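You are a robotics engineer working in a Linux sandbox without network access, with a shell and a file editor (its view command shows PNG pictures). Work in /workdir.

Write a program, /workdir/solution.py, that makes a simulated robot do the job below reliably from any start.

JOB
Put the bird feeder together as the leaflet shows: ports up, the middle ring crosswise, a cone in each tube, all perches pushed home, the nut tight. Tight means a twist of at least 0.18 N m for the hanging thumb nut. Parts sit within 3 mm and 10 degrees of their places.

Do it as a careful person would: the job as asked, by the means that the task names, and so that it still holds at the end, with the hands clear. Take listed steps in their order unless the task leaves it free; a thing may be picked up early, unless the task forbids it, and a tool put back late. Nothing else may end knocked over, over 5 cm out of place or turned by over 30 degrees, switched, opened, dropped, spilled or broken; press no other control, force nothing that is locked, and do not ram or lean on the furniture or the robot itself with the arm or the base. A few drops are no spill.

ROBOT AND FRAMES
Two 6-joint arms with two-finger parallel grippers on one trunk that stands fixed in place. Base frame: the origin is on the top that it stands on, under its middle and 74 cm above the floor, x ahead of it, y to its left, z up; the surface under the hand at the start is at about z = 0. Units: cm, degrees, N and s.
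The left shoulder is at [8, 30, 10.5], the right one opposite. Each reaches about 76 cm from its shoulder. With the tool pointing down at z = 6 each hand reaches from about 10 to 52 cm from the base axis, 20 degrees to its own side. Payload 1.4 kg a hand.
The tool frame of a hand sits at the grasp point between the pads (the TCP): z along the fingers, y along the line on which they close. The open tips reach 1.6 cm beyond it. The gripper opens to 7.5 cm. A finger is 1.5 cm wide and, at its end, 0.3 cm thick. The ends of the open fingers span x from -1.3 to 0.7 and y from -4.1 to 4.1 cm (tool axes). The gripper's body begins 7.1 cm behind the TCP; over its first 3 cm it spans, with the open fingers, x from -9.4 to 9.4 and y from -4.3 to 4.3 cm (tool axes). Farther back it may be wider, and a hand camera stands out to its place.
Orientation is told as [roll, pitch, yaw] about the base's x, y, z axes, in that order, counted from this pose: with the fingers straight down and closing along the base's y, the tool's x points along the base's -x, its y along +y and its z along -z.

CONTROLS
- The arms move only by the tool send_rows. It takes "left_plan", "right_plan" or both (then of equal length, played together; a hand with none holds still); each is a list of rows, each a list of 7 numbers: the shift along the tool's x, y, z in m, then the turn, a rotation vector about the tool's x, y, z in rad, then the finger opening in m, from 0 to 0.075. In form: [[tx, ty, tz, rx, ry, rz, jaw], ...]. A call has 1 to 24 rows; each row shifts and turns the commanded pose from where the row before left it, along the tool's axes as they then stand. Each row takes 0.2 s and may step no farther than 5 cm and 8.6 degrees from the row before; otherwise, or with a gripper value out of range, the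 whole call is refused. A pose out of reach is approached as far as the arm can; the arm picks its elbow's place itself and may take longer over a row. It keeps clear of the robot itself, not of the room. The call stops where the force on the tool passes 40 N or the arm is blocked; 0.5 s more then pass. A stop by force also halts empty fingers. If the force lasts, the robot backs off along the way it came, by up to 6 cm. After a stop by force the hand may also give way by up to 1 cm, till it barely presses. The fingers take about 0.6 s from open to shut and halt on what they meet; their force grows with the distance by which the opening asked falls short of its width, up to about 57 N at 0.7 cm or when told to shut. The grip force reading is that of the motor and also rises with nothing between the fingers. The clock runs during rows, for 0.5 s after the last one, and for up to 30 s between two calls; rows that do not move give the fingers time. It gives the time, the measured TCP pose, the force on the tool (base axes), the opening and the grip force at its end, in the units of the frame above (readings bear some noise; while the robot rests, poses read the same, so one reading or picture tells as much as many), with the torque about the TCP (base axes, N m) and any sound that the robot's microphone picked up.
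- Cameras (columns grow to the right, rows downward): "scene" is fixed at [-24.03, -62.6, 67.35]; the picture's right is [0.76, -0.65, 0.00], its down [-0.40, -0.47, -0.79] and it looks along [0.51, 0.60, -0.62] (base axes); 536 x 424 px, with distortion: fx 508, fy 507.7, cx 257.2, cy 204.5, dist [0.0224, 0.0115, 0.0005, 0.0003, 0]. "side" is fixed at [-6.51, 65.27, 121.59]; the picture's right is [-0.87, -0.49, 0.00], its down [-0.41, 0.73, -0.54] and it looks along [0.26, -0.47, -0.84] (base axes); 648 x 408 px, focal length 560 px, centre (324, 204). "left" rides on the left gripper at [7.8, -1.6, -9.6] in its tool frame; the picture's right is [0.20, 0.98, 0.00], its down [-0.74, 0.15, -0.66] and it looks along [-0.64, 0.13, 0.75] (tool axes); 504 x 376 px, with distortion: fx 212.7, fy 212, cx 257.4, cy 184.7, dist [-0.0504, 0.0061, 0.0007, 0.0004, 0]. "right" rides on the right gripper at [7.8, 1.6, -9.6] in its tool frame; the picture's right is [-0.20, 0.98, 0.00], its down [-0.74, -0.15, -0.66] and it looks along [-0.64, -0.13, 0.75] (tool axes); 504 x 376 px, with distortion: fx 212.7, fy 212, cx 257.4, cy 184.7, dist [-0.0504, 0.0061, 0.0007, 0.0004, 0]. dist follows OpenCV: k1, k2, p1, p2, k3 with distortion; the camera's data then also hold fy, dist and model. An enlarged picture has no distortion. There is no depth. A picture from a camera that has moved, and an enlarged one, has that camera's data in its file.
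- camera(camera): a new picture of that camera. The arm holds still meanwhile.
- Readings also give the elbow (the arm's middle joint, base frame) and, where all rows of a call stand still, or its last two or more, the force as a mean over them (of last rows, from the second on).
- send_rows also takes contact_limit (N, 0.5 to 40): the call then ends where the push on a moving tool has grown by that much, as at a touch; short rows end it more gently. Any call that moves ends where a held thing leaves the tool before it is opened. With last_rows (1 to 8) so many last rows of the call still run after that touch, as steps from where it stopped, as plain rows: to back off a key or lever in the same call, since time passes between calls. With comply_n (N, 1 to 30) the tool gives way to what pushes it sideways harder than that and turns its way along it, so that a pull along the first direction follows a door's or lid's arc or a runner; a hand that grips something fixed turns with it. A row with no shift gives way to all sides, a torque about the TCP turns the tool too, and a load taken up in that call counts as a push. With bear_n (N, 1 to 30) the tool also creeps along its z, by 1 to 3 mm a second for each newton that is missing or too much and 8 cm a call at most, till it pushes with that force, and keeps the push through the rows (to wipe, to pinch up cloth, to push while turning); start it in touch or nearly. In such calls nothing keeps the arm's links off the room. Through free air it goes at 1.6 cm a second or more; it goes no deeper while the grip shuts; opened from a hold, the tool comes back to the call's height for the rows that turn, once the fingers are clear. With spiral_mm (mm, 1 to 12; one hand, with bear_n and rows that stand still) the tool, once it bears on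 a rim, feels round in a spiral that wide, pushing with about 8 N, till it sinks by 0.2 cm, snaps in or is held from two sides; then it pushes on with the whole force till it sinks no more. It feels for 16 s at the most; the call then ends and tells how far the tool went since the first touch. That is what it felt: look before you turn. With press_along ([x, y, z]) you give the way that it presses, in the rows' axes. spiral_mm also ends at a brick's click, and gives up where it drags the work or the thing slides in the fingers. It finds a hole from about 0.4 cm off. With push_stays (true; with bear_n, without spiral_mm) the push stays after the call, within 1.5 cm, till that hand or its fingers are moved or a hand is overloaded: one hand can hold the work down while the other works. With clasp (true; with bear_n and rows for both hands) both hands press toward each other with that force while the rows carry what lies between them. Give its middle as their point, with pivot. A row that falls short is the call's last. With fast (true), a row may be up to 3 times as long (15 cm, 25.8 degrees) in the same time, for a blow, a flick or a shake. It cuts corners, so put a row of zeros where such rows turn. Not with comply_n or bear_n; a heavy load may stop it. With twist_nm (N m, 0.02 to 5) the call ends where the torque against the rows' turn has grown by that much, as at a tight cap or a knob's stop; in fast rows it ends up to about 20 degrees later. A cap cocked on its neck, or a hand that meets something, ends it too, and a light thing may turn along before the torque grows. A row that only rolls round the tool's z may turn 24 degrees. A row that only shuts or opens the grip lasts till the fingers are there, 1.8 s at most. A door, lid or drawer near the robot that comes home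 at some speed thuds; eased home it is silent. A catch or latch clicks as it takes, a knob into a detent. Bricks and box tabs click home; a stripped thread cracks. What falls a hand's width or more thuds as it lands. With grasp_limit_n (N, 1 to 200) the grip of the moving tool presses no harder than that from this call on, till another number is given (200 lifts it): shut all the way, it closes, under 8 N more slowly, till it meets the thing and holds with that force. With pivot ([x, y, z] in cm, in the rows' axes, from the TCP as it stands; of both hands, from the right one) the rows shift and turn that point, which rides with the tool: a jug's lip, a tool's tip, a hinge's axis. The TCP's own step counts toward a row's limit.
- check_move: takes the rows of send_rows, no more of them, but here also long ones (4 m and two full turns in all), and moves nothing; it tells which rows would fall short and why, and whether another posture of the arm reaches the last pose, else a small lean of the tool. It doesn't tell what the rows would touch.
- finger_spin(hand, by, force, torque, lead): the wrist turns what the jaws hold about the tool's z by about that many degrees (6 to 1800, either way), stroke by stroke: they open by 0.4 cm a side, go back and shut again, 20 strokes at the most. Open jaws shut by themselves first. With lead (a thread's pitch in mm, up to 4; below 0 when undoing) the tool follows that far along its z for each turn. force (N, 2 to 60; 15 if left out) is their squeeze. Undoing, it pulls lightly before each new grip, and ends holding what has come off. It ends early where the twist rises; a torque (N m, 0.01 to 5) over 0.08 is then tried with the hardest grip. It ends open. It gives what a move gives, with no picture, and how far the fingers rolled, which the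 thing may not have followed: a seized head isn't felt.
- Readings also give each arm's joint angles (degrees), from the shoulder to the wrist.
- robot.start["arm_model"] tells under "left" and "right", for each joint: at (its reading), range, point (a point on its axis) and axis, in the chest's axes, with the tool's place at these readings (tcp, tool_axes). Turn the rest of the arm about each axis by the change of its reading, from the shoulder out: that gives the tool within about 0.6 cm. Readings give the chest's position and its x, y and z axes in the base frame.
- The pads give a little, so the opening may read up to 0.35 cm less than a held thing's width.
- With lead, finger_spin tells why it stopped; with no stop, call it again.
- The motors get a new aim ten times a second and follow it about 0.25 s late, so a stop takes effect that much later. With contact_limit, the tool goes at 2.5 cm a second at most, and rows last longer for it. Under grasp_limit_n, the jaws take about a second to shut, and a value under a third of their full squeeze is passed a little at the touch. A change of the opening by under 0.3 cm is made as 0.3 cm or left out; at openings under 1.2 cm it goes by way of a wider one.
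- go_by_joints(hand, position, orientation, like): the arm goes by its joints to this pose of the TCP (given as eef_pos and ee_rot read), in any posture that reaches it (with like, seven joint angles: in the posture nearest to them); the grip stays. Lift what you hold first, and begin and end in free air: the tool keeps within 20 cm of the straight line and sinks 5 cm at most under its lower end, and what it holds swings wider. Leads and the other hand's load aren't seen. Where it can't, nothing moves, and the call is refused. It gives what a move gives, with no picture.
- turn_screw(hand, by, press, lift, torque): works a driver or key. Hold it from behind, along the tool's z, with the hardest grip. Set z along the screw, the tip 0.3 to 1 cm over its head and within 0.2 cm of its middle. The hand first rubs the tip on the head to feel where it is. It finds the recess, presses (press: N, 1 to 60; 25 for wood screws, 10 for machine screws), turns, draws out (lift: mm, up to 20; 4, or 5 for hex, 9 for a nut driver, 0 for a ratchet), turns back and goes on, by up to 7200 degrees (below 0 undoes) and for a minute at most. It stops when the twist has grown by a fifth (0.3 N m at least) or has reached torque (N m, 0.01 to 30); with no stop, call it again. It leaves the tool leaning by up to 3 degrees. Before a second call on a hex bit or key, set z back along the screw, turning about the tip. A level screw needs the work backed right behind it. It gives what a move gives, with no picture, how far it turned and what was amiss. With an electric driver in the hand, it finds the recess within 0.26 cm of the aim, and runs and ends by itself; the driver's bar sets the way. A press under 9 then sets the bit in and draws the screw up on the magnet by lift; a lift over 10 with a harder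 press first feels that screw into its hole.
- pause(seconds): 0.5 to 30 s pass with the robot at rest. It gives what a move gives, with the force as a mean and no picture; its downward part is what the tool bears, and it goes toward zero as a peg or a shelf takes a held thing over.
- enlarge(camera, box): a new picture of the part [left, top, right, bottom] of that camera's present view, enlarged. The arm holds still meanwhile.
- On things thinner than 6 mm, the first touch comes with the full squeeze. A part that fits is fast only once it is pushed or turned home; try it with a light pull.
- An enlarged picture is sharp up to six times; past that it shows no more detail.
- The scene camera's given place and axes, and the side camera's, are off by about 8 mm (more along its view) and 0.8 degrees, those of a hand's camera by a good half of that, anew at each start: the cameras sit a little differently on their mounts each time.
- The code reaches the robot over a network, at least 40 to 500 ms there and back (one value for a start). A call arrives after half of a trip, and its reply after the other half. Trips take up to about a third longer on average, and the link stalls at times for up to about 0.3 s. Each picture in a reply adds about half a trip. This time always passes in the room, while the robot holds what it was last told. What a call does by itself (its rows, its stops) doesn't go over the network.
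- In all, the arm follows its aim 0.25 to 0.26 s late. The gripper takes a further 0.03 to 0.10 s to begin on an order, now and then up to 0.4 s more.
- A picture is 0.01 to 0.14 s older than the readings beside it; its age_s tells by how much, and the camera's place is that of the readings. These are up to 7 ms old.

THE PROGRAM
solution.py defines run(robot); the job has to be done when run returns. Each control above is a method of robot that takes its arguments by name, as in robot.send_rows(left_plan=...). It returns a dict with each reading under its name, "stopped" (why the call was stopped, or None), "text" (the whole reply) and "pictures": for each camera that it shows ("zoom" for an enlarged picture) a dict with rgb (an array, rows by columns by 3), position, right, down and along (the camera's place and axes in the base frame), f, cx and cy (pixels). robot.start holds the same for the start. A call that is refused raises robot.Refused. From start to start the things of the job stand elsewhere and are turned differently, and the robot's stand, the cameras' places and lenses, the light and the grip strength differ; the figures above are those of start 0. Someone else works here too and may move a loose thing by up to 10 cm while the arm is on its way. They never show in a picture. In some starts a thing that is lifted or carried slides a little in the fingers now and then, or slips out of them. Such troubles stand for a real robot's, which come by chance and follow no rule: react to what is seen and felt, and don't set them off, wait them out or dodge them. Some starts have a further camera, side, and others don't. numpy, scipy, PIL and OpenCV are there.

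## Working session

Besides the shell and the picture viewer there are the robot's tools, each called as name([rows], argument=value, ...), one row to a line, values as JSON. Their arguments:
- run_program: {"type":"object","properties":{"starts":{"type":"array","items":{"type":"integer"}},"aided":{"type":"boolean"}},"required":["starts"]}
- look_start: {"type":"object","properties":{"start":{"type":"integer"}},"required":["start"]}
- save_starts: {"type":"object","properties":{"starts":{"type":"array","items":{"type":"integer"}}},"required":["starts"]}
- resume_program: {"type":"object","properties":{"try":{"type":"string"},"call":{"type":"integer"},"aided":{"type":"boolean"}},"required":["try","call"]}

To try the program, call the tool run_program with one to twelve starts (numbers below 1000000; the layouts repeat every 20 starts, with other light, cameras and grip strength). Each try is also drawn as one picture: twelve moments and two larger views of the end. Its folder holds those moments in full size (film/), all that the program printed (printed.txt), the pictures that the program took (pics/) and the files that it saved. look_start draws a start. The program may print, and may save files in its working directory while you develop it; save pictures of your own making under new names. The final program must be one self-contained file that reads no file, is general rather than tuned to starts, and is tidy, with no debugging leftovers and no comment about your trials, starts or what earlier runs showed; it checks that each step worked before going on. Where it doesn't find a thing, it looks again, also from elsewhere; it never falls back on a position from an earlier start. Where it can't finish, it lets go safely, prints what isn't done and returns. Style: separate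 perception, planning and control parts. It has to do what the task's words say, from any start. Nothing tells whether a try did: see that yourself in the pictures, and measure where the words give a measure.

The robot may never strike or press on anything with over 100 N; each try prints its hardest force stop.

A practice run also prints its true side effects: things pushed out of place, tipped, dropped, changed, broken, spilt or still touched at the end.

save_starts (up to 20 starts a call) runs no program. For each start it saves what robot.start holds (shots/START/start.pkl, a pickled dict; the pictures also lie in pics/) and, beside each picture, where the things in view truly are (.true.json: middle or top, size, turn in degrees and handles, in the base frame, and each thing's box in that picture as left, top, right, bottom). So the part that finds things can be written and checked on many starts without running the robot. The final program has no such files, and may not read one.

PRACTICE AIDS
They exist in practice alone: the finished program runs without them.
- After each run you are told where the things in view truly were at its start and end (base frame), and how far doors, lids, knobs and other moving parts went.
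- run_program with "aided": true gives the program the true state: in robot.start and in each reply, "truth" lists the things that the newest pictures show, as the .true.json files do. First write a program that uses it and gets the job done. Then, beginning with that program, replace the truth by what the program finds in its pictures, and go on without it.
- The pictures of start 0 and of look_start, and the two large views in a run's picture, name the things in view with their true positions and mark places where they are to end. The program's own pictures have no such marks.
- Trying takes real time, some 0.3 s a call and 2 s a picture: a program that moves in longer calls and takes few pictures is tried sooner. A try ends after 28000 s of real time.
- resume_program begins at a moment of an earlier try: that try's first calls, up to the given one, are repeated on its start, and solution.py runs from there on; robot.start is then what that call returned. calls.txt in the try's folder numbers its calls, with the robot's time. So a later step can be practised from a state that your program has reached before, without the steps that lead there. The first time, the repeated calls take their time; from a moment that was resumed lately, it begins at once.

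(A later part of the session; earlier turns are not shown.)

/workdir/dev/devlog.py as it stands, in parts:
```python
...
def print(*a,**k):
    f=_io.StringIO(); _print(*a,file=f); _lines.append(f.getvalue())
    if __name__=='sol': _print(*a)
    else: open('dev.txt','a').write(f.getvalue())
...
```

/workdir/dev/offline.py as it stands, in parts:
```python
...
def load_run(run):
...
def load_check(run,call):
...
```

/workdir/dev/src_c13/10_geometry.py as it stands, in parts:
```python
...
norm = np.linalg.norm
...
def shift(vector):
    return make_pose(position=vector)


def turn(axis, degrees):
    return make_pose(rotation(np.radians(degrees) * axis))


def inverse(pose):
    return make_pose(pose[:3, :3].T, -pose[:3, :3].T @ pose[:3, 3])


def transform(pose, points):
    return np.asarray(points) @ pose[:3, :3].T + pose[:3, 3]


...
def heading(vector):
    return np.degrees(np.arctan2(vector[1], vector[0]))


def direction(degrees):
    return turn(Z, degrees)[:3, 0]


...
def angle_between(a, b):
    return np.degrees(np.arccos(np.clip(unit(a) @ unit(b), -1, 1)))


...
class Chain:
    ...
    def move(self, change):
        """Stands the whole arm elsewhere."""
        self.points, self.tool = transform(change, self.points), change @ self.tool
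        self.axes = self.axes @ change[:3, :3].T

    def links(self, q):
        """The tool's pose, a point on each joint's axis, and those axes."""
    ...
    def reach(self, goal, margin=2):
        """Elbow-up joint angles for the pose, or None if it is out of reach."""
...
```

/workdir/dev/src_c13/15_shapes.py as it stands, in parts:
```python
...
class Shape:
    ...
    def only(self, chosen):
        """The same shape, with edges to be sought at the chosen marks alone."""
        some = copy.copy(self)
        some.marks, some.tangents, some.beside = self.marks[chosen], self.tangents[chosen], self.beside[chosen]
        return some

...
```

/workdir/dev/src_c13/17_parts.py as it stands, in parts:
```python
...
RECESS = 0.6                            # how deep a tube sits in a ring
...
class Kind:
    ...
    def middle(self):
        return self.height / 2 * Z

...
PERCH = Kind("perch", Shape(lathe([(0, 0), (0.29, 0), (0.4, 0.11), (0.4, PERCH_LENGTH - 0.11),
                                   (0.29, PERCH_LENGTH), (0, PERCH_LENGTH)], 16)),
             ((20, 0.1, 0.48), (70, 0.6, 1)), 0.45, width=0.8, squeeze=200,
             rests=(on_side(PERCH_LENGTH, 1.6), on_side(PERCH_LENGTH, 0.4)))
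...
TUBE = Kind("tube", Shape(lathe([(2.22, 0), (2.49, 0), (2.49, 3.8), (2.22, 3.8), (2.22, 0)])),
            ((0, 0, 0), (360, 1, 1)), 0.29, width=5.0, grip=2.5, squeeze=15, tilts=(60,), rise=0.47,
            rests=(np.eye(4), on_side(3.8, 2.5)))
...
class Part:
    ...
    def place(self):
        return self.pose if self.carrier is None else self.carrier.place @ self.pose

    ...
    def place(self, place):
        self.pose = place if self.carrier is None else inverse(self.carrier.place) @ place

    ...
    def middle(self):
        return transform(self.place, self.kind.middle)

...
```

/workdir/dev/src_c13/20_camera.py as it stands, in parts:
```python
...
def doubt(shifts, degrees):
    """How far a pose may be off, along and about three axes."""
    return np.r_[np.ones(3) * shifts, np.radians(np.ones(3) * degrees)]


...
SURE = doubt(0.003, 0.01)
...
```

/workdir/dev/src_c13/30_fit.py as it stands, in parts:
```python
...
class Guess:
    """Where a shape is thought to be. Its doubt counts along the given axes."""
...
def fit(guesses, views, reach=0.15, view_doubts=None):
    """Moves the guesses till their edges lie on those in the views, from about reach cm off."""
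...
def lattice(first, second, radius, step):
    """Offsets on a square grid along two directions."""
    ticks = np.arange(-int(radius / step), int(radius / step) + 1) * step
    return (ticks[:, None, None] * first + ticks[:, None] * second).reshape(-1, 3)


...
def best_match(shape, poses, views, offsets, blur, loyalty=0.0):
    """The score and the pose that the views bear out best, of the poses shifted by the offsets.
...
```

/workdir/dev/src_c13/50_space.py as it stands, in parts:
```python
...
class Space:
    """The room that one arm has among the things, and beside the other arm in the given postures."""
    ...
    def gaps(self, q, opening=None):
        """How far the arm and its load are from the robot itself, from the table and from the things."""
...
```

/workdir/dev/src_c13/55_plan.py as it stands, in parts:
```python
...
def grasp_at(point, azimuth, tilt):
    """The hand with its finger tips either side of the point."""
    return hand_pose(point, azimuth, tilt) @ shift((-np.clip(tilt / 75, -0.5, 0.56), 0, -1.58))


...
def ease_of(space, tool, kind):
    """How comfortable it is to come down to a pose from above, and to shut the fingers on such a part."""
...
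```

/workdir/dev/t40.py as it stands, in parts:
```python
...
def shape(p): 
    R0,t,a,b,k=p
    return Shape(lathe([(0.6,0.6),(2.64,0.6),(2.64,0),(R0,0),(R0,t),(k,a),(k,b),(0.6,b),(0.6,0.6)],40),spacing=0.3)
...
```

```bash
cd /workdir/dev; cat > t138.py <<'E'
"tilt of seated tubes: old measure vs variants"
from offline import *
import io,contextlib
TOP=TUBE.shape.only(TUBE.shape.marks[:,2]>RECESS)
def measure(part,base,views):
    offsets=np.concatenate([lattice(X,Y,0.45,0.09)+h*Z for h in np.arange(0,0.7,0.1)])
    leans=[shift(part.place[:3,3])@turn(direction(a),l)@shift(-part.place[:3,3])@part.place for a in range(0,360,45) for l in (7,15)]
    out=[]
    for poses in ([part.place],leans):
        s,pose=best_match(TOP,poses,views,offsets,0.07)
        G=[Guess(TUBE.shape,pose,doubt(0.2,3)),Guess(base.kind.shape,base.place,SURE)]
        fit(G,views,0.1,[doubt(0.2,0.3)]*len(views)); e=inverse(part.place)@G[0].pose
        out.append('%.2f %.2f t%4.1f top %.2f z%.2f'%(s,G[0].support,angle_between(e[:3,2],Z),norm(transform(e,3.8*Z)[:2]),e[2,3]))
    return ' | '.join(out)
for run in sys.argv[1:]:
    L=load_run(run); ch=sorted((c,l) for c,(l,_) in L['checks'].items())
    for k in (4,7,10):
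        a=[c for c,l in ch if l=='step%d'%k]; b=[c for c,l in ch if l=='step%d'%(k+1)]
        if not a: continue
        base=load_check(run,a[0]).scene.base; F=L['fits']
        for i,r in enumerate(F):
            if a[0]<r['call']<=(b[0] if b else 1e9) and len(r['poses'])==2 and F[i-1]['call']==r['call'] and len(F[i-1]['poses'])==1:
                base.pose=r['poses'][1]; part=Part(TUBE,base.pose@shift((4.4+5.6*(k-4)/3)*Z)); V=[]
                for j,p,_,_ in r['views']: v=L['views'][j]; v.move(p@inverse(v.pose)); V.append(v)
                tr=[t['tilt'] for t in (V[-1].truth or []) if 'tube' in t['name'] and abs(t['centre'][2]-part.middle[2])<1]
                e=inverse(part.place)@r['poses'][0]
                print(run[:3],run[-3:],r['call'],len(V),'true',tr,'old %.2f t%4.1f |'%(r['support'][0],angle_between(e[:3,2],Z)),measure(part,base,V),flush=True)
E
(timeout 400 python3 t138.py 040_start158 040_start164 040_start165 038_start137 038_start144 038_start140 038_start153 040_start157 > o1.txt 2>&1 &) ; timeout 400 python3 t138.py 036_start134 036_start123 038_start135 038_start138 038_start139 038_start141 038_start145 038_start154 > o2.txt 2>&1; sleep 15; cat o1.txt o2.txt
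```

```text
040 158 515 2 true [] old 0.64 t 1.2 | 0.46 0.64 t 1.1 top 0.09 z0.28 | 0.36 0.56 t 2.1 top 0.12 z0.26
040 158 834 2 true [] old 0.34 t 7.1 | 0.32 0.48 t 3.1 top 0.12 z0.16 | 0.39 0.39 t13.2 top 0.80 z0.44
040 158 853 4 true [] old 0.59 t 2.9 | 0.40 0.59 t 2.9 top 0.17 z0.16 | 0.33 0.58 t 3.1 top 0.18 z0.14
040 158 1174 2 true [] old 0.39 t 4.8 | 0.35 0.60 t 1.8 top 0.42 z0.23 | 0.34 0.45 t 3.3 top 0.40 z0.18
040 158 1191 4 true [] old 0.61 t 2.1 | 0.37 0.61 t 2.1 top 0.17 z0.22 | 0.29 0.50 t 2.8 top 0.17 z0.18
040 164 495 2 true [] old 0.56 t 5.6 | 0.43 0.62 t 3.1 top 0.12 z0.18 | 0.52 0.56 t 5.6 top 0.13 z0.26
040 164 513 4 true [] old 0.55 t 5.3 | 0.40 0.56 t 3.3 top 0.23 z0.14 | 0.45 0.55 t 5.4 top 0.15 z0.22
040 164 574 2 true [] old 0.54 t 2.1 | 0.36 0.54 t 2.1 top 0.17 z0.18 | 0.31 0.54 t 3.7 top 0.17 z0.19
040 164 579 2 true [] old 0.56 t 2.7 | 0.36 0.59 t 2.3 top 0.13 z0.18 | 0.32 0.54 t 4.1 top 0.17 z0.18
040 164 1217 2 true [] old 0.51 t 0.8 | 0.46 0.52 t 0.8 top 0.35 z0.16 | 0.38 0.38 t 5.9 top 0.19 z0.35
040 165 509 2 true [] old 0.61 t 1.1 | 0.47 0.62 t 1.1 top 0.14 z0.28 | 0.35 0.53 t 4.1 top 0.17 z0.19
040 165 938 2 true [] old 0.49 t 2.0 | 0.47 0.57 t 2.6 top 0.22 z0.33 | 0.40 0.58 t 3.3 top 0.24 z0.32
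040 165 1468 2 true [] old 0.51 t 5.6 | 0.28 0.41 t 2.5 top 0.15 z0.26 | 0.37 0.52 t 5.9 top 0.14 z0.28
040 165 1483 4 true [] old 0.55 t 4.8 | 0.25 0.55 t 4.6 top 0.17 z0.33 | 0.34 0.55 t 4.8 top 0.18 z0.33
040 165 1516 2 true [] old 0.60 t 4.9 | 0.25 0.40 t 2.8 top 0.22 z0.04 | 0.35 0.60 t 4.9 top 0.21 z0.34
040 165 1531 4 true [] old 0.56 t 5.0 | 0.26 0.57 t 4.9 top 0.26 z0.34 | 0.34 0.57 t 4.9 top 0.21 z0.34
040 165 1588 2 true [] old 0.56 t 3.3 | 0.32 0.56 t 2.9 top 0.14 z0.32 | 0.33 0.57 t 3.8 top 0.19 z0.34
040 165 1602 4 true [] old 0.52 t 2.7 | 0.36 0.54 t 3.0 top 0.14 z0.32 | 0.33 0.54 t 3.9 top 0.15 z0.30
040 165 1607 2 true [] old 0.53 t 2.3 | 0.37 0.58 t 2.8 top 0.07 z0.29 | 0.39 0.55 t 5.3 top 0.16 z0.26
038 137 490 2 true [1] old 0.60 t 0.6 | 0.47 0.60 t 0.6 top 0.04 z0.34 | 0.36 0.60 t 1.0 top 0.06 z0.33
038 137 816 2 true [14] old 0.51 t14.4 | 0.28 0.32 t 1.5 top 0.16 z0.56 | 0.48 0.53 t15.2 top 0.53 z0.30
038 137 831 4 true [14] old 0.56 t14.3 | 0.23 0.31 t 1.2 top 0.42 z0.60 | 0.48 0.56 t14.5 top 0.50 z0.31
038 137 862 2 true [11] old 0.57 t12.2 | 0.23 0.26 t 1.5 top 0.16 z0.45 | 0.39 0.57 t12.1 top 0.38 z0.20
038 137 878 4 true [11] old 0.57 t12.1 | 0.22 0.25 t 2.0 top 0.18 z0.49 | 0.40 0.56 t12.2 top 0.37 z0.22
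038 137 916 2 true [4] old 0.69 t 4.1 | 0.41 0.61 t 3.3 top 0.17 z0.27 | 0.45 0.68 t 4.2 top 0.29 z0.25
038 144 568 2 true [2] old 0.64 t 2.1 | 0.43 0.64 t 2.1 top 0.21 z0.32 | 0.36 0.64 t 2.3 top 0.21 z0.31
038 144 898 2 true [11] old 0.38 t 6.8 | 0.22 0.31 t 4.6 top 0.32 z0.08 | 0.34 0.50 t 9.1 top 0.47 z0.19
038 144 913 4 true [11] old 0.49 t13.0 | 0.22 0.32 t 4.8 top 0.34 z0.06 | 0.34 0.50 t13.5 top 0.48 z0.25
038 144 970 2 true [9] old 0.67 t 8.8 | 0.28 0.31 t 1.5 top 0.22 z0.49 | 0.41 0.67 t 8.7 top 0.31 z0.29
038 144 986 4 true [9] old 0.63 t 9.0 | 0.25 0.31 t 2.3 top 0.14 z0.51 | 0.40 0.63 t 9.0 top 0.32 z0.30
038 144 991 2 true [9] old 0.54 t 8.2 | 0.27 0.28 t 0.6 top 0.45 z0.59 | 0.39 0.61 t 9.6 top 0.31 z0.31
038 144 1009 4 true [9] old 0.60 t 9.1 | 0.25 0.34 t 3.5 top 0.23 z0.36 | 0.41 0.59 t 9.0 top 0.28 z0.29
038 144 1058 2 true [9] old 0.50 t 8.9 | 0.30 0.35 t 3.6 top 0.25 z0.11 | 0.44 0.48 t 7.8 top 0.25 z0.24
038 144 1073 4 true [9] old 0.53 t 9.4 | 0.25 0.32 t 4.6 top 0.27 z0.09 | 0.38 0.54 t 9.4 top 0.32 z0.27
038 144 1078 2 true [9] old 0.56 t 9.3 | 0.23 0.34 t 2.3 top 0.09 z0.55 | 0.39 0.41 t11.9 top 0.35 z0.23
038 144 1102 4 true [9] old 0.61 t 9.0 | 0.27 0.32 t 2.6 top 0.16 z0.56 | 0.38 0.61 t 9.1 top 0.30 z0.31
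038 144 1161 2 true [9] old 0.53 t 8.8 | 0.29 0.31 t 1.4 top 0.17 z0.00 | 0.40 0.55 t 8.9 top 0.28 z0.35
038 144 1175 4 true [9] old 0.52 t 8.9 | 0.26 0.29 t 2.1 top 0.22 z0.05 | 0.40 0.52 t 8.9 top 0.30 z0.32
038 144 1180 2 true [9] old 0.53 t 8.5 | 0.29 0.36 t 1.3 top 0.20 z0.46 | 0.41 0.50 t 8.1 top 0.27 z0.28
038 144 1199 4 true [9] old 0.53 t 8.5 | 0.29 0.31 t 2.3 top 0.12 z0.50 | 0.41 0.53 t 8.5 top 0.26 z0.29
038 144 1247 2 true [9] old 0.58 t 9.2 | 0.36 0.43 t 2.6 top 0.07 z0.13 | 0.44 0.58 t 9.5 top 0.29 z0.31
038 144 1260 4 true [9] old 0.56 t 9.2 | 0.28 0.36 t 2.3 top 0.20 z0.03 | 0.40 0.56 t 9.1 top 0.30 z0.30
038 144 1265 2 true [9] old 0.55 t 9.0 | 0.25 0.28 t 2.1 top 0.38 z0.07 | 0.39 0.55 t 9.1 top 0.30 z0.30
038 144 1287 4 true [9] old 0.58 t 8.6 | 0.26 0.31 t 1.8 top 0.23 z0.07 | 0.40 0.58 t 8.7 top 0.30 z0.31
038 144 1340 2 true [7] old 0.52 t 7.1 | 0.30 0.34 t 1.3 top 0.07 z0.10 | 0.43 0.51 t 7.1 top 0.16 z0.35
038 144 1353 4 true [7] old 0.53 t 6.9 | 0.28 0.29 t 1.3 top 0.25 z0.52 | 0.43 0.53 t 6.9 top 0.15 z0.33
038 144 1358 2 true [7] old 0.51 t 6.9 | 0.30 0.35 t 2.0 top 0.07 z0.54 | 0.43 0.52 t 6.9 top 0.15 z0.32
038 144 1371 4 true [7] old 0.56 t 6.9 | 0.30 0.31 t 0.8 top 0.08 z0.50 | 0.48 0.56 t 6.9 top 0.13 z0.31
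038 144 1399 2 true [7] old 0.48 t 5.0 | 0.38 0.48 t 4.0 top 0.17 z0.33 | 0.51 0.56 t 6.7 top 0.21 z0.27
038 140 490 2 true [3] old 0.62 t 3.7 | 0.38 0.54 t 2.2 top 0.29 z0.33 | 0.40 0.63 t 3.7 top 0.27 z0.30
038 140 953 2 true [0] old 0.58 t 0.8 | 0.52 0.64 t 0.4 top 0.05 z0.39 | 0.37 0.52 t 3.3 top 0.22 z0.32
038 140 1285 2 true [0] old 0.58 t 2.1 | 0.34 0.57 t 1.0 top 0.09 z0.37 | 0.34 0.46 t 7.0 top 0.25 z0.25
038 153 495 2 true [1] old 0.60 t 1.7 | 0.45 0.59 t 1.8 top 0.16 z0.31 | 0.30 0.53 t 2.4 top 0.18 z0.29
038 153 882 2 true [1] old 0.59 t 2.0 | 0.48 0.59 t 2.3 top 0.14 z0.29 | 0.32 0.31 t 7.7 top 0.19 z0.12
038 153 1216 2 true [1] old 0.56 t 3.5 | 0.35 0.53 t 1.1 top 0.12 z0.34 | 0.32 0.55 t 3.9 top 0.28 z0.43
040 157 893 2 true [] old 0.67 t 2.8 | 0.42 0.68 t 2.7 top 0.10 z0.36 | 0.38 0.52 t 5.1 top 0.29 z0.32
040 157 1217 2 true [] old 0.60 t 1.9 | 0.45 0.60 t 1.9 top 0.11 z0.37 | 0.39 0.56 t 2.2 top 0.07 z0.38
036 134 494 2 true [17] old 0.56 t16.0 | 0.16 0.24 t 1.0 top 0.40 z0.23 | 0.41 0.55 t16.1 top 0.49 z0.22
036 134 512 4 true [17] old 0.54 t16.3 | 0.17 0.21 t 1.8 top 0.26 z0.50 | 0.42 0.54 t16.3 top 0.51 z0.24
036 134 572 2 true [17] old 0.51 t16.5 | 0.17 0.27 t 1.4 top 0.29 z0.43 | 0.36 0.51 t16.4 top 0.55 z0.27
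036 134 589 4 true [17] old 0.53 t15.9 | 0.18 0.26 t 2.2 top 0.27 z0.48 | 0.35 0.53 t15.9 top 0.48 z0.22
036 134 594 2 true [17] old 0.43 t15.4 | 0.19 0.24 t 1.3 top 0.34 z0.26 | 0.33 0.40 t14.4 top 0.49 z0.25
036 134 615 4 true [17] old 0.55 t16.0 | 0.14 0.22 t 2.0 top 0.41 z0.56 | 0.34 0.55 t16.0 top 0.50 z0.25
036 134 675 2 true [14] old 0.60 t13.6 | 0.25 0.34 t 1.9 top 0.34 z0.01 | 0.40 0.60 t13.8 top 0.44 z0.24
036 134 691 4 true [14] old 0.58 t13.9 | 0.24 0.28 t 0.2 top 0.05 z-0.02 | 0.37 0.59 t13.9 top 0.44 z0.25
036 134 696 2 true [14] old 0.26 t 0.9 | 0.26 0.26 t 1.3 top 0.19 z0.42 | 0.39 0.53 t14.4 top 0.46 z0.23
036 134 717 4 true [14] old 0.53 t14.3 | 0.22 0.24 t 2.6 top 0.27 z0.16 | 0.37 0.53 t14.3 top 0.43 z0.23
036 134 754 2 true [1] old 0.59 t 0.7 | 0.43 0.59 t 0.7 top 0.06 z0.31 | 0.33 0.43 t 4.5 top 0.10 z0.20
036 134 1097 2 true [0] old 0.58 t 0.9 | 0.54 0.59 t 0.9 top 0.40 z0.28 | 0.41 0.39 t 5.6 top 0.43 z0.14
036 123 505 2 true [1] old 0.52 t 0.6 | 0.41 0.52 t 0.6 top 0.11 z0.31 | 0.30 0.41 t 3.1 top 0.08 z0.32
036 123 823 2 true [3] old 0.64 t 2.8 | 0.42 0.64 t 2.7 top 0.23 z0.35 | 0.42 0.40 t13.1 top 0.66 z-0.05
036 123 1254 2 true [0] old 0.56 t 1.4 | 0.34 0.55 t 1.5 top 0.10 z0.40 | 0.36 0.55 t 1.6 top 0.10 z0.39
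038 135 482 2 true [0] old 0.68 t 0.7 | 0.51 0.68 t 0.7 top 0.11 z0.32 | 0.34 0.61 t 1.2 top 0.14 z0.30
038 135 833 2 true [1] old 0.61 t 2.4 | 0.45 0.61 t 2.3 top 0.17 z0.33 | 0.37 0.62 t 2.5 top 0.16 z0.33
038 135 1320 2 true [0] old 0.55 t 0.1 | 0.35 0.54 t 1.0 top 0.50 z0.33 | 0.44 0.56 t 5.3 top 0.24 z0.16
038 138 491 2 true [0] old 0.61 t 0.9 | 0.46 0.61 t 0.8 top 0.09 z0.33 | 0.36 0.52 t 3.4 top 0.13 z0.29
038 138 841 2 true [0] old 0.57 t 1.1 | 0.51 0.58 t 1.1 top 0.13 z0.38 | 0.40 0.36 t 7.7 top 0.17 z0.21
038 138 1186 2 true [0] old 0.70 t 0.8 | 0.48 0.70 t 0.8 top 0.17 z0.37 | 0.37 0.50 t 5.7 top 0.76 z0.20
038 139 506 2 true [0] old 0.55 t 0.3 | 0.42 0.55 t 0.3 top 0.12 z0.26 | 0.34 0.44 t 4.9 top 0.18 z0.29
038 139 866 2 true [1] old 0.52 t 0.9 | 0.43 0.52 t 0.9 top 0.16 z0.37 | 0.33 0.40 t 3.3 top 0.21 z0.40
038 139 1200 2 true [1] old 0.51 t 1.2 | 0.39 0.60 t 1.3 top 0.02 z0.34 | 0.36 0.35 t 5.9 top 0.13 z0.13
038 141 510 2 true [1] old 0.59 t 0.6 | 0.45 0.58 t 0.6 top 0.10 z0.34 | 0.36 0.53 t 3.8 top 0.13 z0.30
038 141 809 2 true [0] old 0.54 t 0.6 | 0.48 0.54 t 0.6 top 0.13 z0.39 | 0.39 0.51 t 2.2 top 0.13 z0.36
038 141 1119 2 true [1] old 0.47 t 0.9 | 0.31 0.55 t 0.9 top 0.10 z0.32 | 0.45 0.56 t 1.0 top 0.10 z0.31
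038 141 1141 4 true [1] old 0.58 t 0.7 | 0.41 0.57 t 0.7 top 0.06 z0.32 | 0.33 0.35 t 5.6 top 0.02 z0.16
038 145 508 2 true [1] old 0.58 t 0.8 | 0.43 0.58 t 0.8 top 0.06 z0.31 | 0.33 0.44 t 4.2 top 0.11 z0.25
038 145 861 2 true [1] old 0.63 t 1.9 | 0.46 0.63 t 2.0 top 0.17 z0.35 | 0.39 0.63 t 2.1 top 0.17 z0.35
038 145 1221 2 true [1] old 0.64 t 1.4 | 0.47 0.64 t 1.4 top 0.40 z0.31 | 0.40 0.51 t 5.0 top 0.23 z0.18
038 154 580 2 true [0] old 0.68 t 0.7 | 0.54 0.68 t 0.7 top 0.13 z0.31 | 0.34 0.68 t 0.7 top 0.13 z0.30
038 154 899 2 true [0] old 0.61 t 0.8 | 0.55 0.66 t 0.8 top 0.11 z0.38 | 0.39 0.53 t 3.4 top 0.11 z0.30
038 154 1218 2 true [1] old 0.63 t 0.3 | 0.45 0.63 t 0.2 top 0.34 z0.31 | 0.38 0.48 t 3.8 top 0.06 z0.41
```

```bash
cd /workdir; grep -h -A2 '^TUBE = ' dev/src_*/17_parts.py dev/src_v1/*.py 2>/dev/null | grep -o "squeeze.*" | uniq -c; echo; sed -n 260,304p runs/040_start166/dev.txt | grep -v "climb look" | cut -c1-190; sed -n 8,27p runs/040_start166/dev.txt | cut -c1-260
```

```text
      5 squeeze=15, tilts=(60,), rise=0.47,
      2 squeeze=15, tilts=(60,),
      2 squeeze=15, tilts=(60,), rise=0.47,

   fetch left 0.52
   lying ring [ 0.1   0.14  0.18  0.06 -0.04  0.06] 0.64/0.96
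   held ring [ 0.06  0.01 -0.04  0.01 -0.54 -0.11] 0.63/0.93 5.66
   fetch right 0.27
   lying perch [-0.01 -0.08 -0.14  0.02  0.    0.2 ] 0.97/0.88
   held perch [-0.08  0.05  0.01  0.9  -0.65  0.7 ] 0.90/0.49 0.68
   climb meeting [0.82 0.49 0.67 0.17] [  46.    5.   18.  -37.   30. -139.  178.]
   held ring [ 0.02  0.01 -0.01 -0.56 -0.14 -0.41] 0.59/0.73 5.62
      relate [ 0.24 -0.48 -0.12] 1.94 [0.9  0.61] [-0.14 -0.01 -0.   -0.24  0.11  1.27]
   rel [ 0.18 -0.36  1.56] [1.59 0.4 ]
      relate [ 0.36 -0.36 -0.12] 2.13 [0.88 0.62] [-0.03  0.    0.   -0.04 -0.09  0.43]
   rel [ 0.06 -0.01  0.87] [ 0.53 -0.99]
      relate [ 0.36 -0.48 -0.12] 0.93 [0.85 0.65] [-0.03  0.   -0.    0.03 -0.03 -0.11]
   rel [ 0.02 -0.   -0.41] [-0.43  0.66]
   most 25
   depth 0.65 0.78 1.47
!! 903 no part that is needed next can be grasped
== call 903 trouble t=1490 real 3188
   climb spare_place [4.11 3.22 3.22 3.24] [40.  4. 91.  0.]
   held ring [ 0.07  0.01 -0.06 -0.15 -0.37 -0.37] 0.64/0.73 5.62
   down 0.5 0.6 [ 0.05 -0.08  0.05]
   down 0.25 0.3 [ 0.07 -0.01  0.12]
   down 0.05 0.8 [0.03 0.01 0.11]
   down -0.1 0.8 [0.05 0.01 0.13]
   stack [ 0.13 -0.22 -0.11 -0.03  0.3  -0.06] 0.54
   yaw [24.57 -3.18 -0.11] 0.54 []
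   lying roof [-0.09  0.02 -0.34 -0.12 -0.36 -0.16] 0.84/0.92
   lying ring [ 0.01 -0.14  0.06 -0.15  0.06 -0.85] 0.55/0.60
   perch? 0.52 0.75
   perch? 0.08 0.64
   lying cone [-0.09  0.04 -0.15  0.06 -0.01 -0.97] 0.79/0.65
   lying nut [ 0.01  0.13 -0.16  0.02 -0.03 -0.52] 0.78/0.61
   lying tube [-0.03 -0.02 -0.12  0.21 -0.27  1.85] 0.59/1.00
  seek perch 0.83/0.61(14.9 -27.7 1.69)
  seek washer 0.75/0.72(20.2 -50.0 0.37) 0.30/0.00(10.6 74.9 0.40) 0.25/0.02(19.9 -62.3 0.33)
   lost []
   fetch left 0.78
   lying ring [-0.03 -0.08 -0.01 -0.1   0.11 -0.27] 0.60/0.68
   held ring [-0.01 -0.   -0.08  0.16 -0.32 -0.27] 0.62/0.72 5.66
!! 1085 no part that is needed next can be grasped
  base [24.12 -3.38 -0.21] 0.61
leaflet 2806 2607 [48.09 -4.6   0.  ] [ 0.5  -0.    0.87] -16.26907221194736 14.172870603379895
  seek roof 0.85/0.92(36.5 -28.4 1.72) 0.20/0.13(62.6 -67.1 1.74)
  seek ring 0.56/0.94(17.3 34.5 1.99) 0.53/0.95(27.4 34.4 2.07) 0.52/0.94(37.4 34.5 2.00)
   perch? 0.09 0.0
   perch? 0.03 0.38
   perch? 0.02 0.0
   perch? 0.02 0.36
   perch? 0.07 0.0
   perch? 0.02 0.45
  seek cone 0.77/0.68(17.3 16.8 1.69) 0.76/0.62(27.3 16.8 1.67) 0.71/0.66(37.4 16.7 1.61) 0.32/0.37(33.5 -41.8 1.60) 0.12/0.17(35.2 63.4 1.03)
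  seek perch 0.88/0.73(19.9 -27.7 1.69) 0.85/0.73(25.0 -27.7 1.71) 0.83/0.74(25.1 -40.3 1.67) 0.78/0.74(14.8 -27.6 1.82) 0.80/0.70(20.1 -40.3 1.55) 0.77/0.66(15.0 -40.3 1.52)
  seek nut 0.59/0.65(33.2 -42.0 1.18) 0.14/0.21(35.1 62.2 1.28) 0.08/0.17(34.2 69.2 1.41)
  seek washer 0.39/0.57(20.1 -49.8 0.41) 0.30/0.17(21.8 -63.1 0.42) 0.27/0.18(35.5 -58.6 0.32)
  seek tube 0.47/1.00(17.3 24.3 2.28) 0.46/1.00(27.3 24.2 2.31) 0.44/1.00(37.4 24.2 2.35) 0.18/1.00(23.1 -39.6 2.19) 0.17/1.00(22.6 -26.8 2.37)
  seek washer 0.39/0.57(20.1 -49.8 0.41) 0.30/0.17(21.8 -63.1 0.42) 0.27/0.18(35.5 -58.6 0.32)
level [0.07 0.33] -0.14 [ 0.13 -0.22  0.01  0.08 -0.    0.01 -0.02 -0.09 -0.03 -0.02  0.02  0.1  -0.1  -0.13  0.32 -0.04 -0.02  0.  ]
   lost ['washer']
   align scene 0.31 [2.25 1.25 0.  ]
   align side 0.69 [2. 1. 0.]
```

```bash
cd /workdir/dev; cat > t139.py <<'E'
from offline import *
job=load_check('040_start166',1085); sc=job.scene; arm=job.arms[1]
job=load_check('040_start166',825); sc=job.scene; arm=job.arms[1]
print('feet',[a.foot for a in job.arms],[a.chain.links(a.q)[1][0] for a in job.arms])
P=[p for p in sc.parts if p.kind is PERCH]; part=min(P,key=lambda p:norm(p.middle-arm.foot)); print(part.middle)
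space=Space(arm,sc,without=[part],partner=[]); axis=part.place[:3,2]
for end in (.2,-.2):
  print('heading',round(heading(end*axis)))
  for tilt in (20,10,0,-10,-20,-30,-40):
    row=[]
    for lean in range(-50,51,10):
        tool=shift(part.middle)@turn(axis,lean)@grasp_at(end*axis-.5*Z,heading(end*axis),tilt)
        e=ease_of(space,tool,PERCH); why='%.2f'%e
        if not e:
            for h,o,c in ((0,2.6,.2),(0,1.7,.1),(0,.8,.1),(1.5,2.6,.2),(3,2.6,.2),(4.5,3.2,.2)):
                q=arm.chain.reach(shift(h*Z)@tool)
                if q is None: why='J%.0f'%h; break
                g=space.gaps(q,o)-c
                if g.min()<0: why='%s%.0f%+.1f'%('OFT'[g.argmin()],h,g.min()); break
        row.append('%7s'%why)
    print('%4d'%tilt,*row)
E
python3 t139.py; grep -h "fetch right" ../runs/040_start*/dev.txt ../runs/038_start*/dev.txt | awk '{print $3}' | sort -n | head -20 | tr '\n' ' '; echo; grep -h "^  base" ../runs/040_start*/dev.txt | tr '\n' ' '; sed -n '/^class Chain/,$p' ../src/10_geometry.py | head -100
```

```text
feet [array([ 5.89, 29.98,  6.49]), array([  5.89, -30.02,   6.46])] [array([ 5.89, 29.98,  6.49]), array([  5.89, -30.02,   6.46])]
[ 14.79 -27.61   2.  ]
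heading 90
  20  O0-6.5      J0  O0-6.0  O0-6.3  O0-4.7  O0-3.1  O0-1.6  O0-0.5    0.14      J4  T0-0.1
  10  O0-5.8  O0-5.1  O0-5.6  O0-5.5  O0-4.3  O0-2.7  O0-1.4  O0-0.3  O4-0.1      J4  T0-0.1
   0  O0-6.4  O0-4.8  O0-5.2  O0-4.7  O0-3.5  O0-2.3  O0-1.1  O0-0.1  O4-0.2      J4  T0-0.1
 -10  O0-6.8  O0-5.2  O0-5.1  O0-3.6  O0-2.6  O0-1.8  O0-0.7  O4-0.1  O4-0.2      J4  T0-0.2
 -20  O0-6.4  O0-5.9  O0-6.3  O0-4.2  O0-1.9  O0-1.1  O0-0.3  T0-0.0  T0-0.3  T0-0.2  T0-0.2
 -30  O0-6.4  O0-6.5  O0-6.2  O0-4.0  O0-2.2  O0-0.3  T0-0.1  T0-2.3  T0-3.4  T0-2.8  T0-0.9
 -40  O0-4.9  O0-4.9  O0-5.3  O0-3.8  O0-2.2  O0-0.2  T0-0.0  T0-1.5  T0-2.4  T0-2.4  T0-2.8
heading -90
  20      J0      J0      J0      J0      J0      J0  O0-0.9  O4-0.5      J4      J3      J2
  10  O0-7.8      J0      J0      J0  O0-4.3  O0-2.6  O0-1.3  O0-0.0  O4-0.5      J4  T0-0.1
   0      J0      J0      J0  O0-5.7  O0-4.2  O0-2.7  O0-1.4  O0-0.2  O4-0.4      J4  T0-0.3
 -10  O0-7.1  O0-6.1  O0-5.4  O0-5.0  O0-4.2  O0-2.8  O0-1.5  O0-0.3  O4-0.2      J4  T0-0.2
 -20  O0-6.6  O0-5.3  O0-5.6  O0-5.1  O0-4.1  O0-2.8  O0-1.4  O0-0.3  T0-0.1  T0-0.1  T0-0.2
 -30  O0-5.8  O0-4.5  O0-4.9  O0-4.5  O0-3.7  O0-2.6  O0-1.3  O0-0.3  O4-0.5  F0-0.3  F0-0.8
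 -40  O0-5.5  O0-4.4  O0-3.6  O0-3.5  O0-3.0  O0-2.1  O0-1.1  F0-0.9  F0-1.3  F0-1.8  T0-2.1
0.12 0.14 0.14 0.14 0.16 0.16 0.16 0.16 0.17 0.18 0.18 0.18 0.18 0.18 0.18 0.18 0.18 0.18 0.19 0.19 
  base [25.39 -2.79  0.21] 0.64   base [29.79 -2.31 -0.09] 0.59   base [30.02 -7.28 -0.03] 0.61   base [26.05 -3.2  -0.29] 0.66   base [24.93 -2.23 -0.14] 0.57   base [31.63 -1.96 -0.27] 0.65   base [31.08 -7.52 -0.28] 0.59   base [25.59 -7.72 -0.15] 0.58   base [25.51 -3.43  0.  ] 0.62   base [25.19 -2.36 -0.12] 0.6   base [27.5  -2.   -0.18] 0.57   base [24.12 -3.38 -0.21] 0.61 class Chain:
    """Kinematics of one arm, kept for its upper arm upright and its fingers straight down."""

    def __init__(self, model, chest):
        self.zero = np.radians(model["at"])[JOINTS]
        self.low, self.high = np.radians(model["range"])[JOINTS].T
        self.low[2] = np.radians(28)    # a nearly straight elbow counts as a limit too
        self.points = np.array(model["point"])[JOINTS] + chest
        self.axes = unit(np.array(model["axis"])[JOINTS])
        self.tool = make_pose(orthonormal(model["tool_axes"]), np.array(model["tcp"]) + chest)
        self.tool, self.points, self.axes = self.links(UPRIGHT_ARM)
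        self.zero = UPRIGHT_ARM
        self.offsets = np.zeros(6)      # what the motors' readings are off by, joint by joint
        self.drift = np.zeros(3)        # and by what shift of the tool on top of that

    def move(self, change):
        """Stands the whole arm elsewhere."""
        self.points, self.tool = transform(change, self.points), change @ self.tool
        self.axes = self.axes @ change[:3, :3].T

    def links(self, q):
        """The tool's pose, a point on each joint's axis, and those axes."""
        matrix, origin = np.eye(3), np.zeros(3)
        points, axes = np.empty((2, 6, 3))
        for i, angle in enumerate(q - self.zero):
            points[i], axes[i] = matrix @ self.points[i] + origin, matrix @ self.axes[i]
            matrix = matrix @ rotation(self.axes[i] * angle)
            origin = points[i] - matrix @ self.points[i]
        return make_pose(matrix, origin) @ self.tool, points, axes

    def forward(self, q):
        return self.links(q)[0]

    def jacobian(self, q, rider=np.eye(4)):
        """The pose of a frame that rides on the tool, and how each joint nudges it."""
        pose, points, axes = self.links(q)
        pose = pose @ rider
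        return pose, np.vstack([np.cross(axes, pose[:3, 3] - points).T, axes.T])

    def give(self, readings):
        """How far the hand's weight bends each joint beyond its motor, and how far each cm of drift does."""
        tool, jacobian = self.jacobian(readings)
        x, y, _ = tool[:3, :3] @ HAND_WEIGHT_AT
        levers = x * jacobian[4] - y * jacobian[3] - jacobian[2]
        jacobian[3:] *= 100
        return np.radians(SAG_PER_CM * levers), np.linalg.solve(jacobian.T @ jacobian + 2 * np.eye(6), jacobian[:3].T)

    def true(self, readings):
        """The joints' true angles at these readings of the motors."""
        sag, by_drift = self.give(readings)
        return readings + self.offsets + sag + by_drift @ self.drift

    def readings(self, q, rounds=1):
        """The reverse of that, closer with each round."""
        readings = q - self.offsets
        for _ in range(rounds):
            readings += q - self.true(readings)
        return readings

    def within_limits(self, readings, spare):
        return np.clip(readings, self.low + spare, self.high - spare)

    def strain(self, q, force, rider):
        """How far each joint's command has to lead for the tool to exert that force at the rider."""
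        return COMPLIANCE * (force @ self.jacobian(q, rider)[1][:3])

    def solve(self, goal, seed):
        """Joint angles near the seed that give the pose, limits aside; None if there are none."""
        q, scale = np.array(seed, float), np.array([0.05, 0.05, 0.05, 1, 1, 1])
        for _ in range(25):
            pose, jacobian = self.jacobian(q)
            error, jacobian = difference(goal, pose) * scale, jacobian * scale[:, None]
            if norm(error) < 2e-5:
                return q
            step = np.linalg.solve(jacobian.T @ jacobian + 1e-4 * np.eye(6), jacobian.T @ error)
            q += step * min(1, 0.6 / np.abs(step).max())
        return None

    def margin(self, q):
        """Degrees left to the nearest joint limit."""
        readings = self.readings(q)
        return np.degrees(min((readings - self.low).min(), (self.high - readings).min()))

    def reach(self, goal, margin=2):
        """Elbow-up joint angles for the pose, or None if it is out of reach."""
        foot, shoulder, elbow, wrist, cross, _ = self.points
        drop = wrist[2] - cross[2]
        centre = transform(goal @ inverse(self.tool), wrist - drop * Z) - foot
        swing = turn(Z, heading(centre))[:3, :3]
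        bend = swing.T @ goal[:3, :3] @ self.tool[:3, :3].T
        pitch = np.arctan2(bend[0, 2], bend[2, 2])
        roll, spin = np.arcsin(np.clip(-bend[1, 2], -1, 1)), np.arctan2(bend[1, 0], bend[1, 1])
        span = centre @ swing + drop * rotation(pitch * Y)[:, 2] + foot - shoulder
        span, upper, fore = (complex(v[2], v[0]) for v in (span, elbow - shoulder, wrist - elbow))
        cosine = (abs(span) ** 2 + abs(upper) ** 2 - abs(fore) ** 2) / (2 * abs(span * upper))
        if abs(cosine) > 0.99:
            return None
        lean = np.angle(span / upper) - np.arccos(cosine)
        slope = np.angle((span - upper * np.exp(1j * lean)) / fore)
        angles = [np.radians(heading(centre)), lean, slope - lean, pitch - slope, roll, spin]
```

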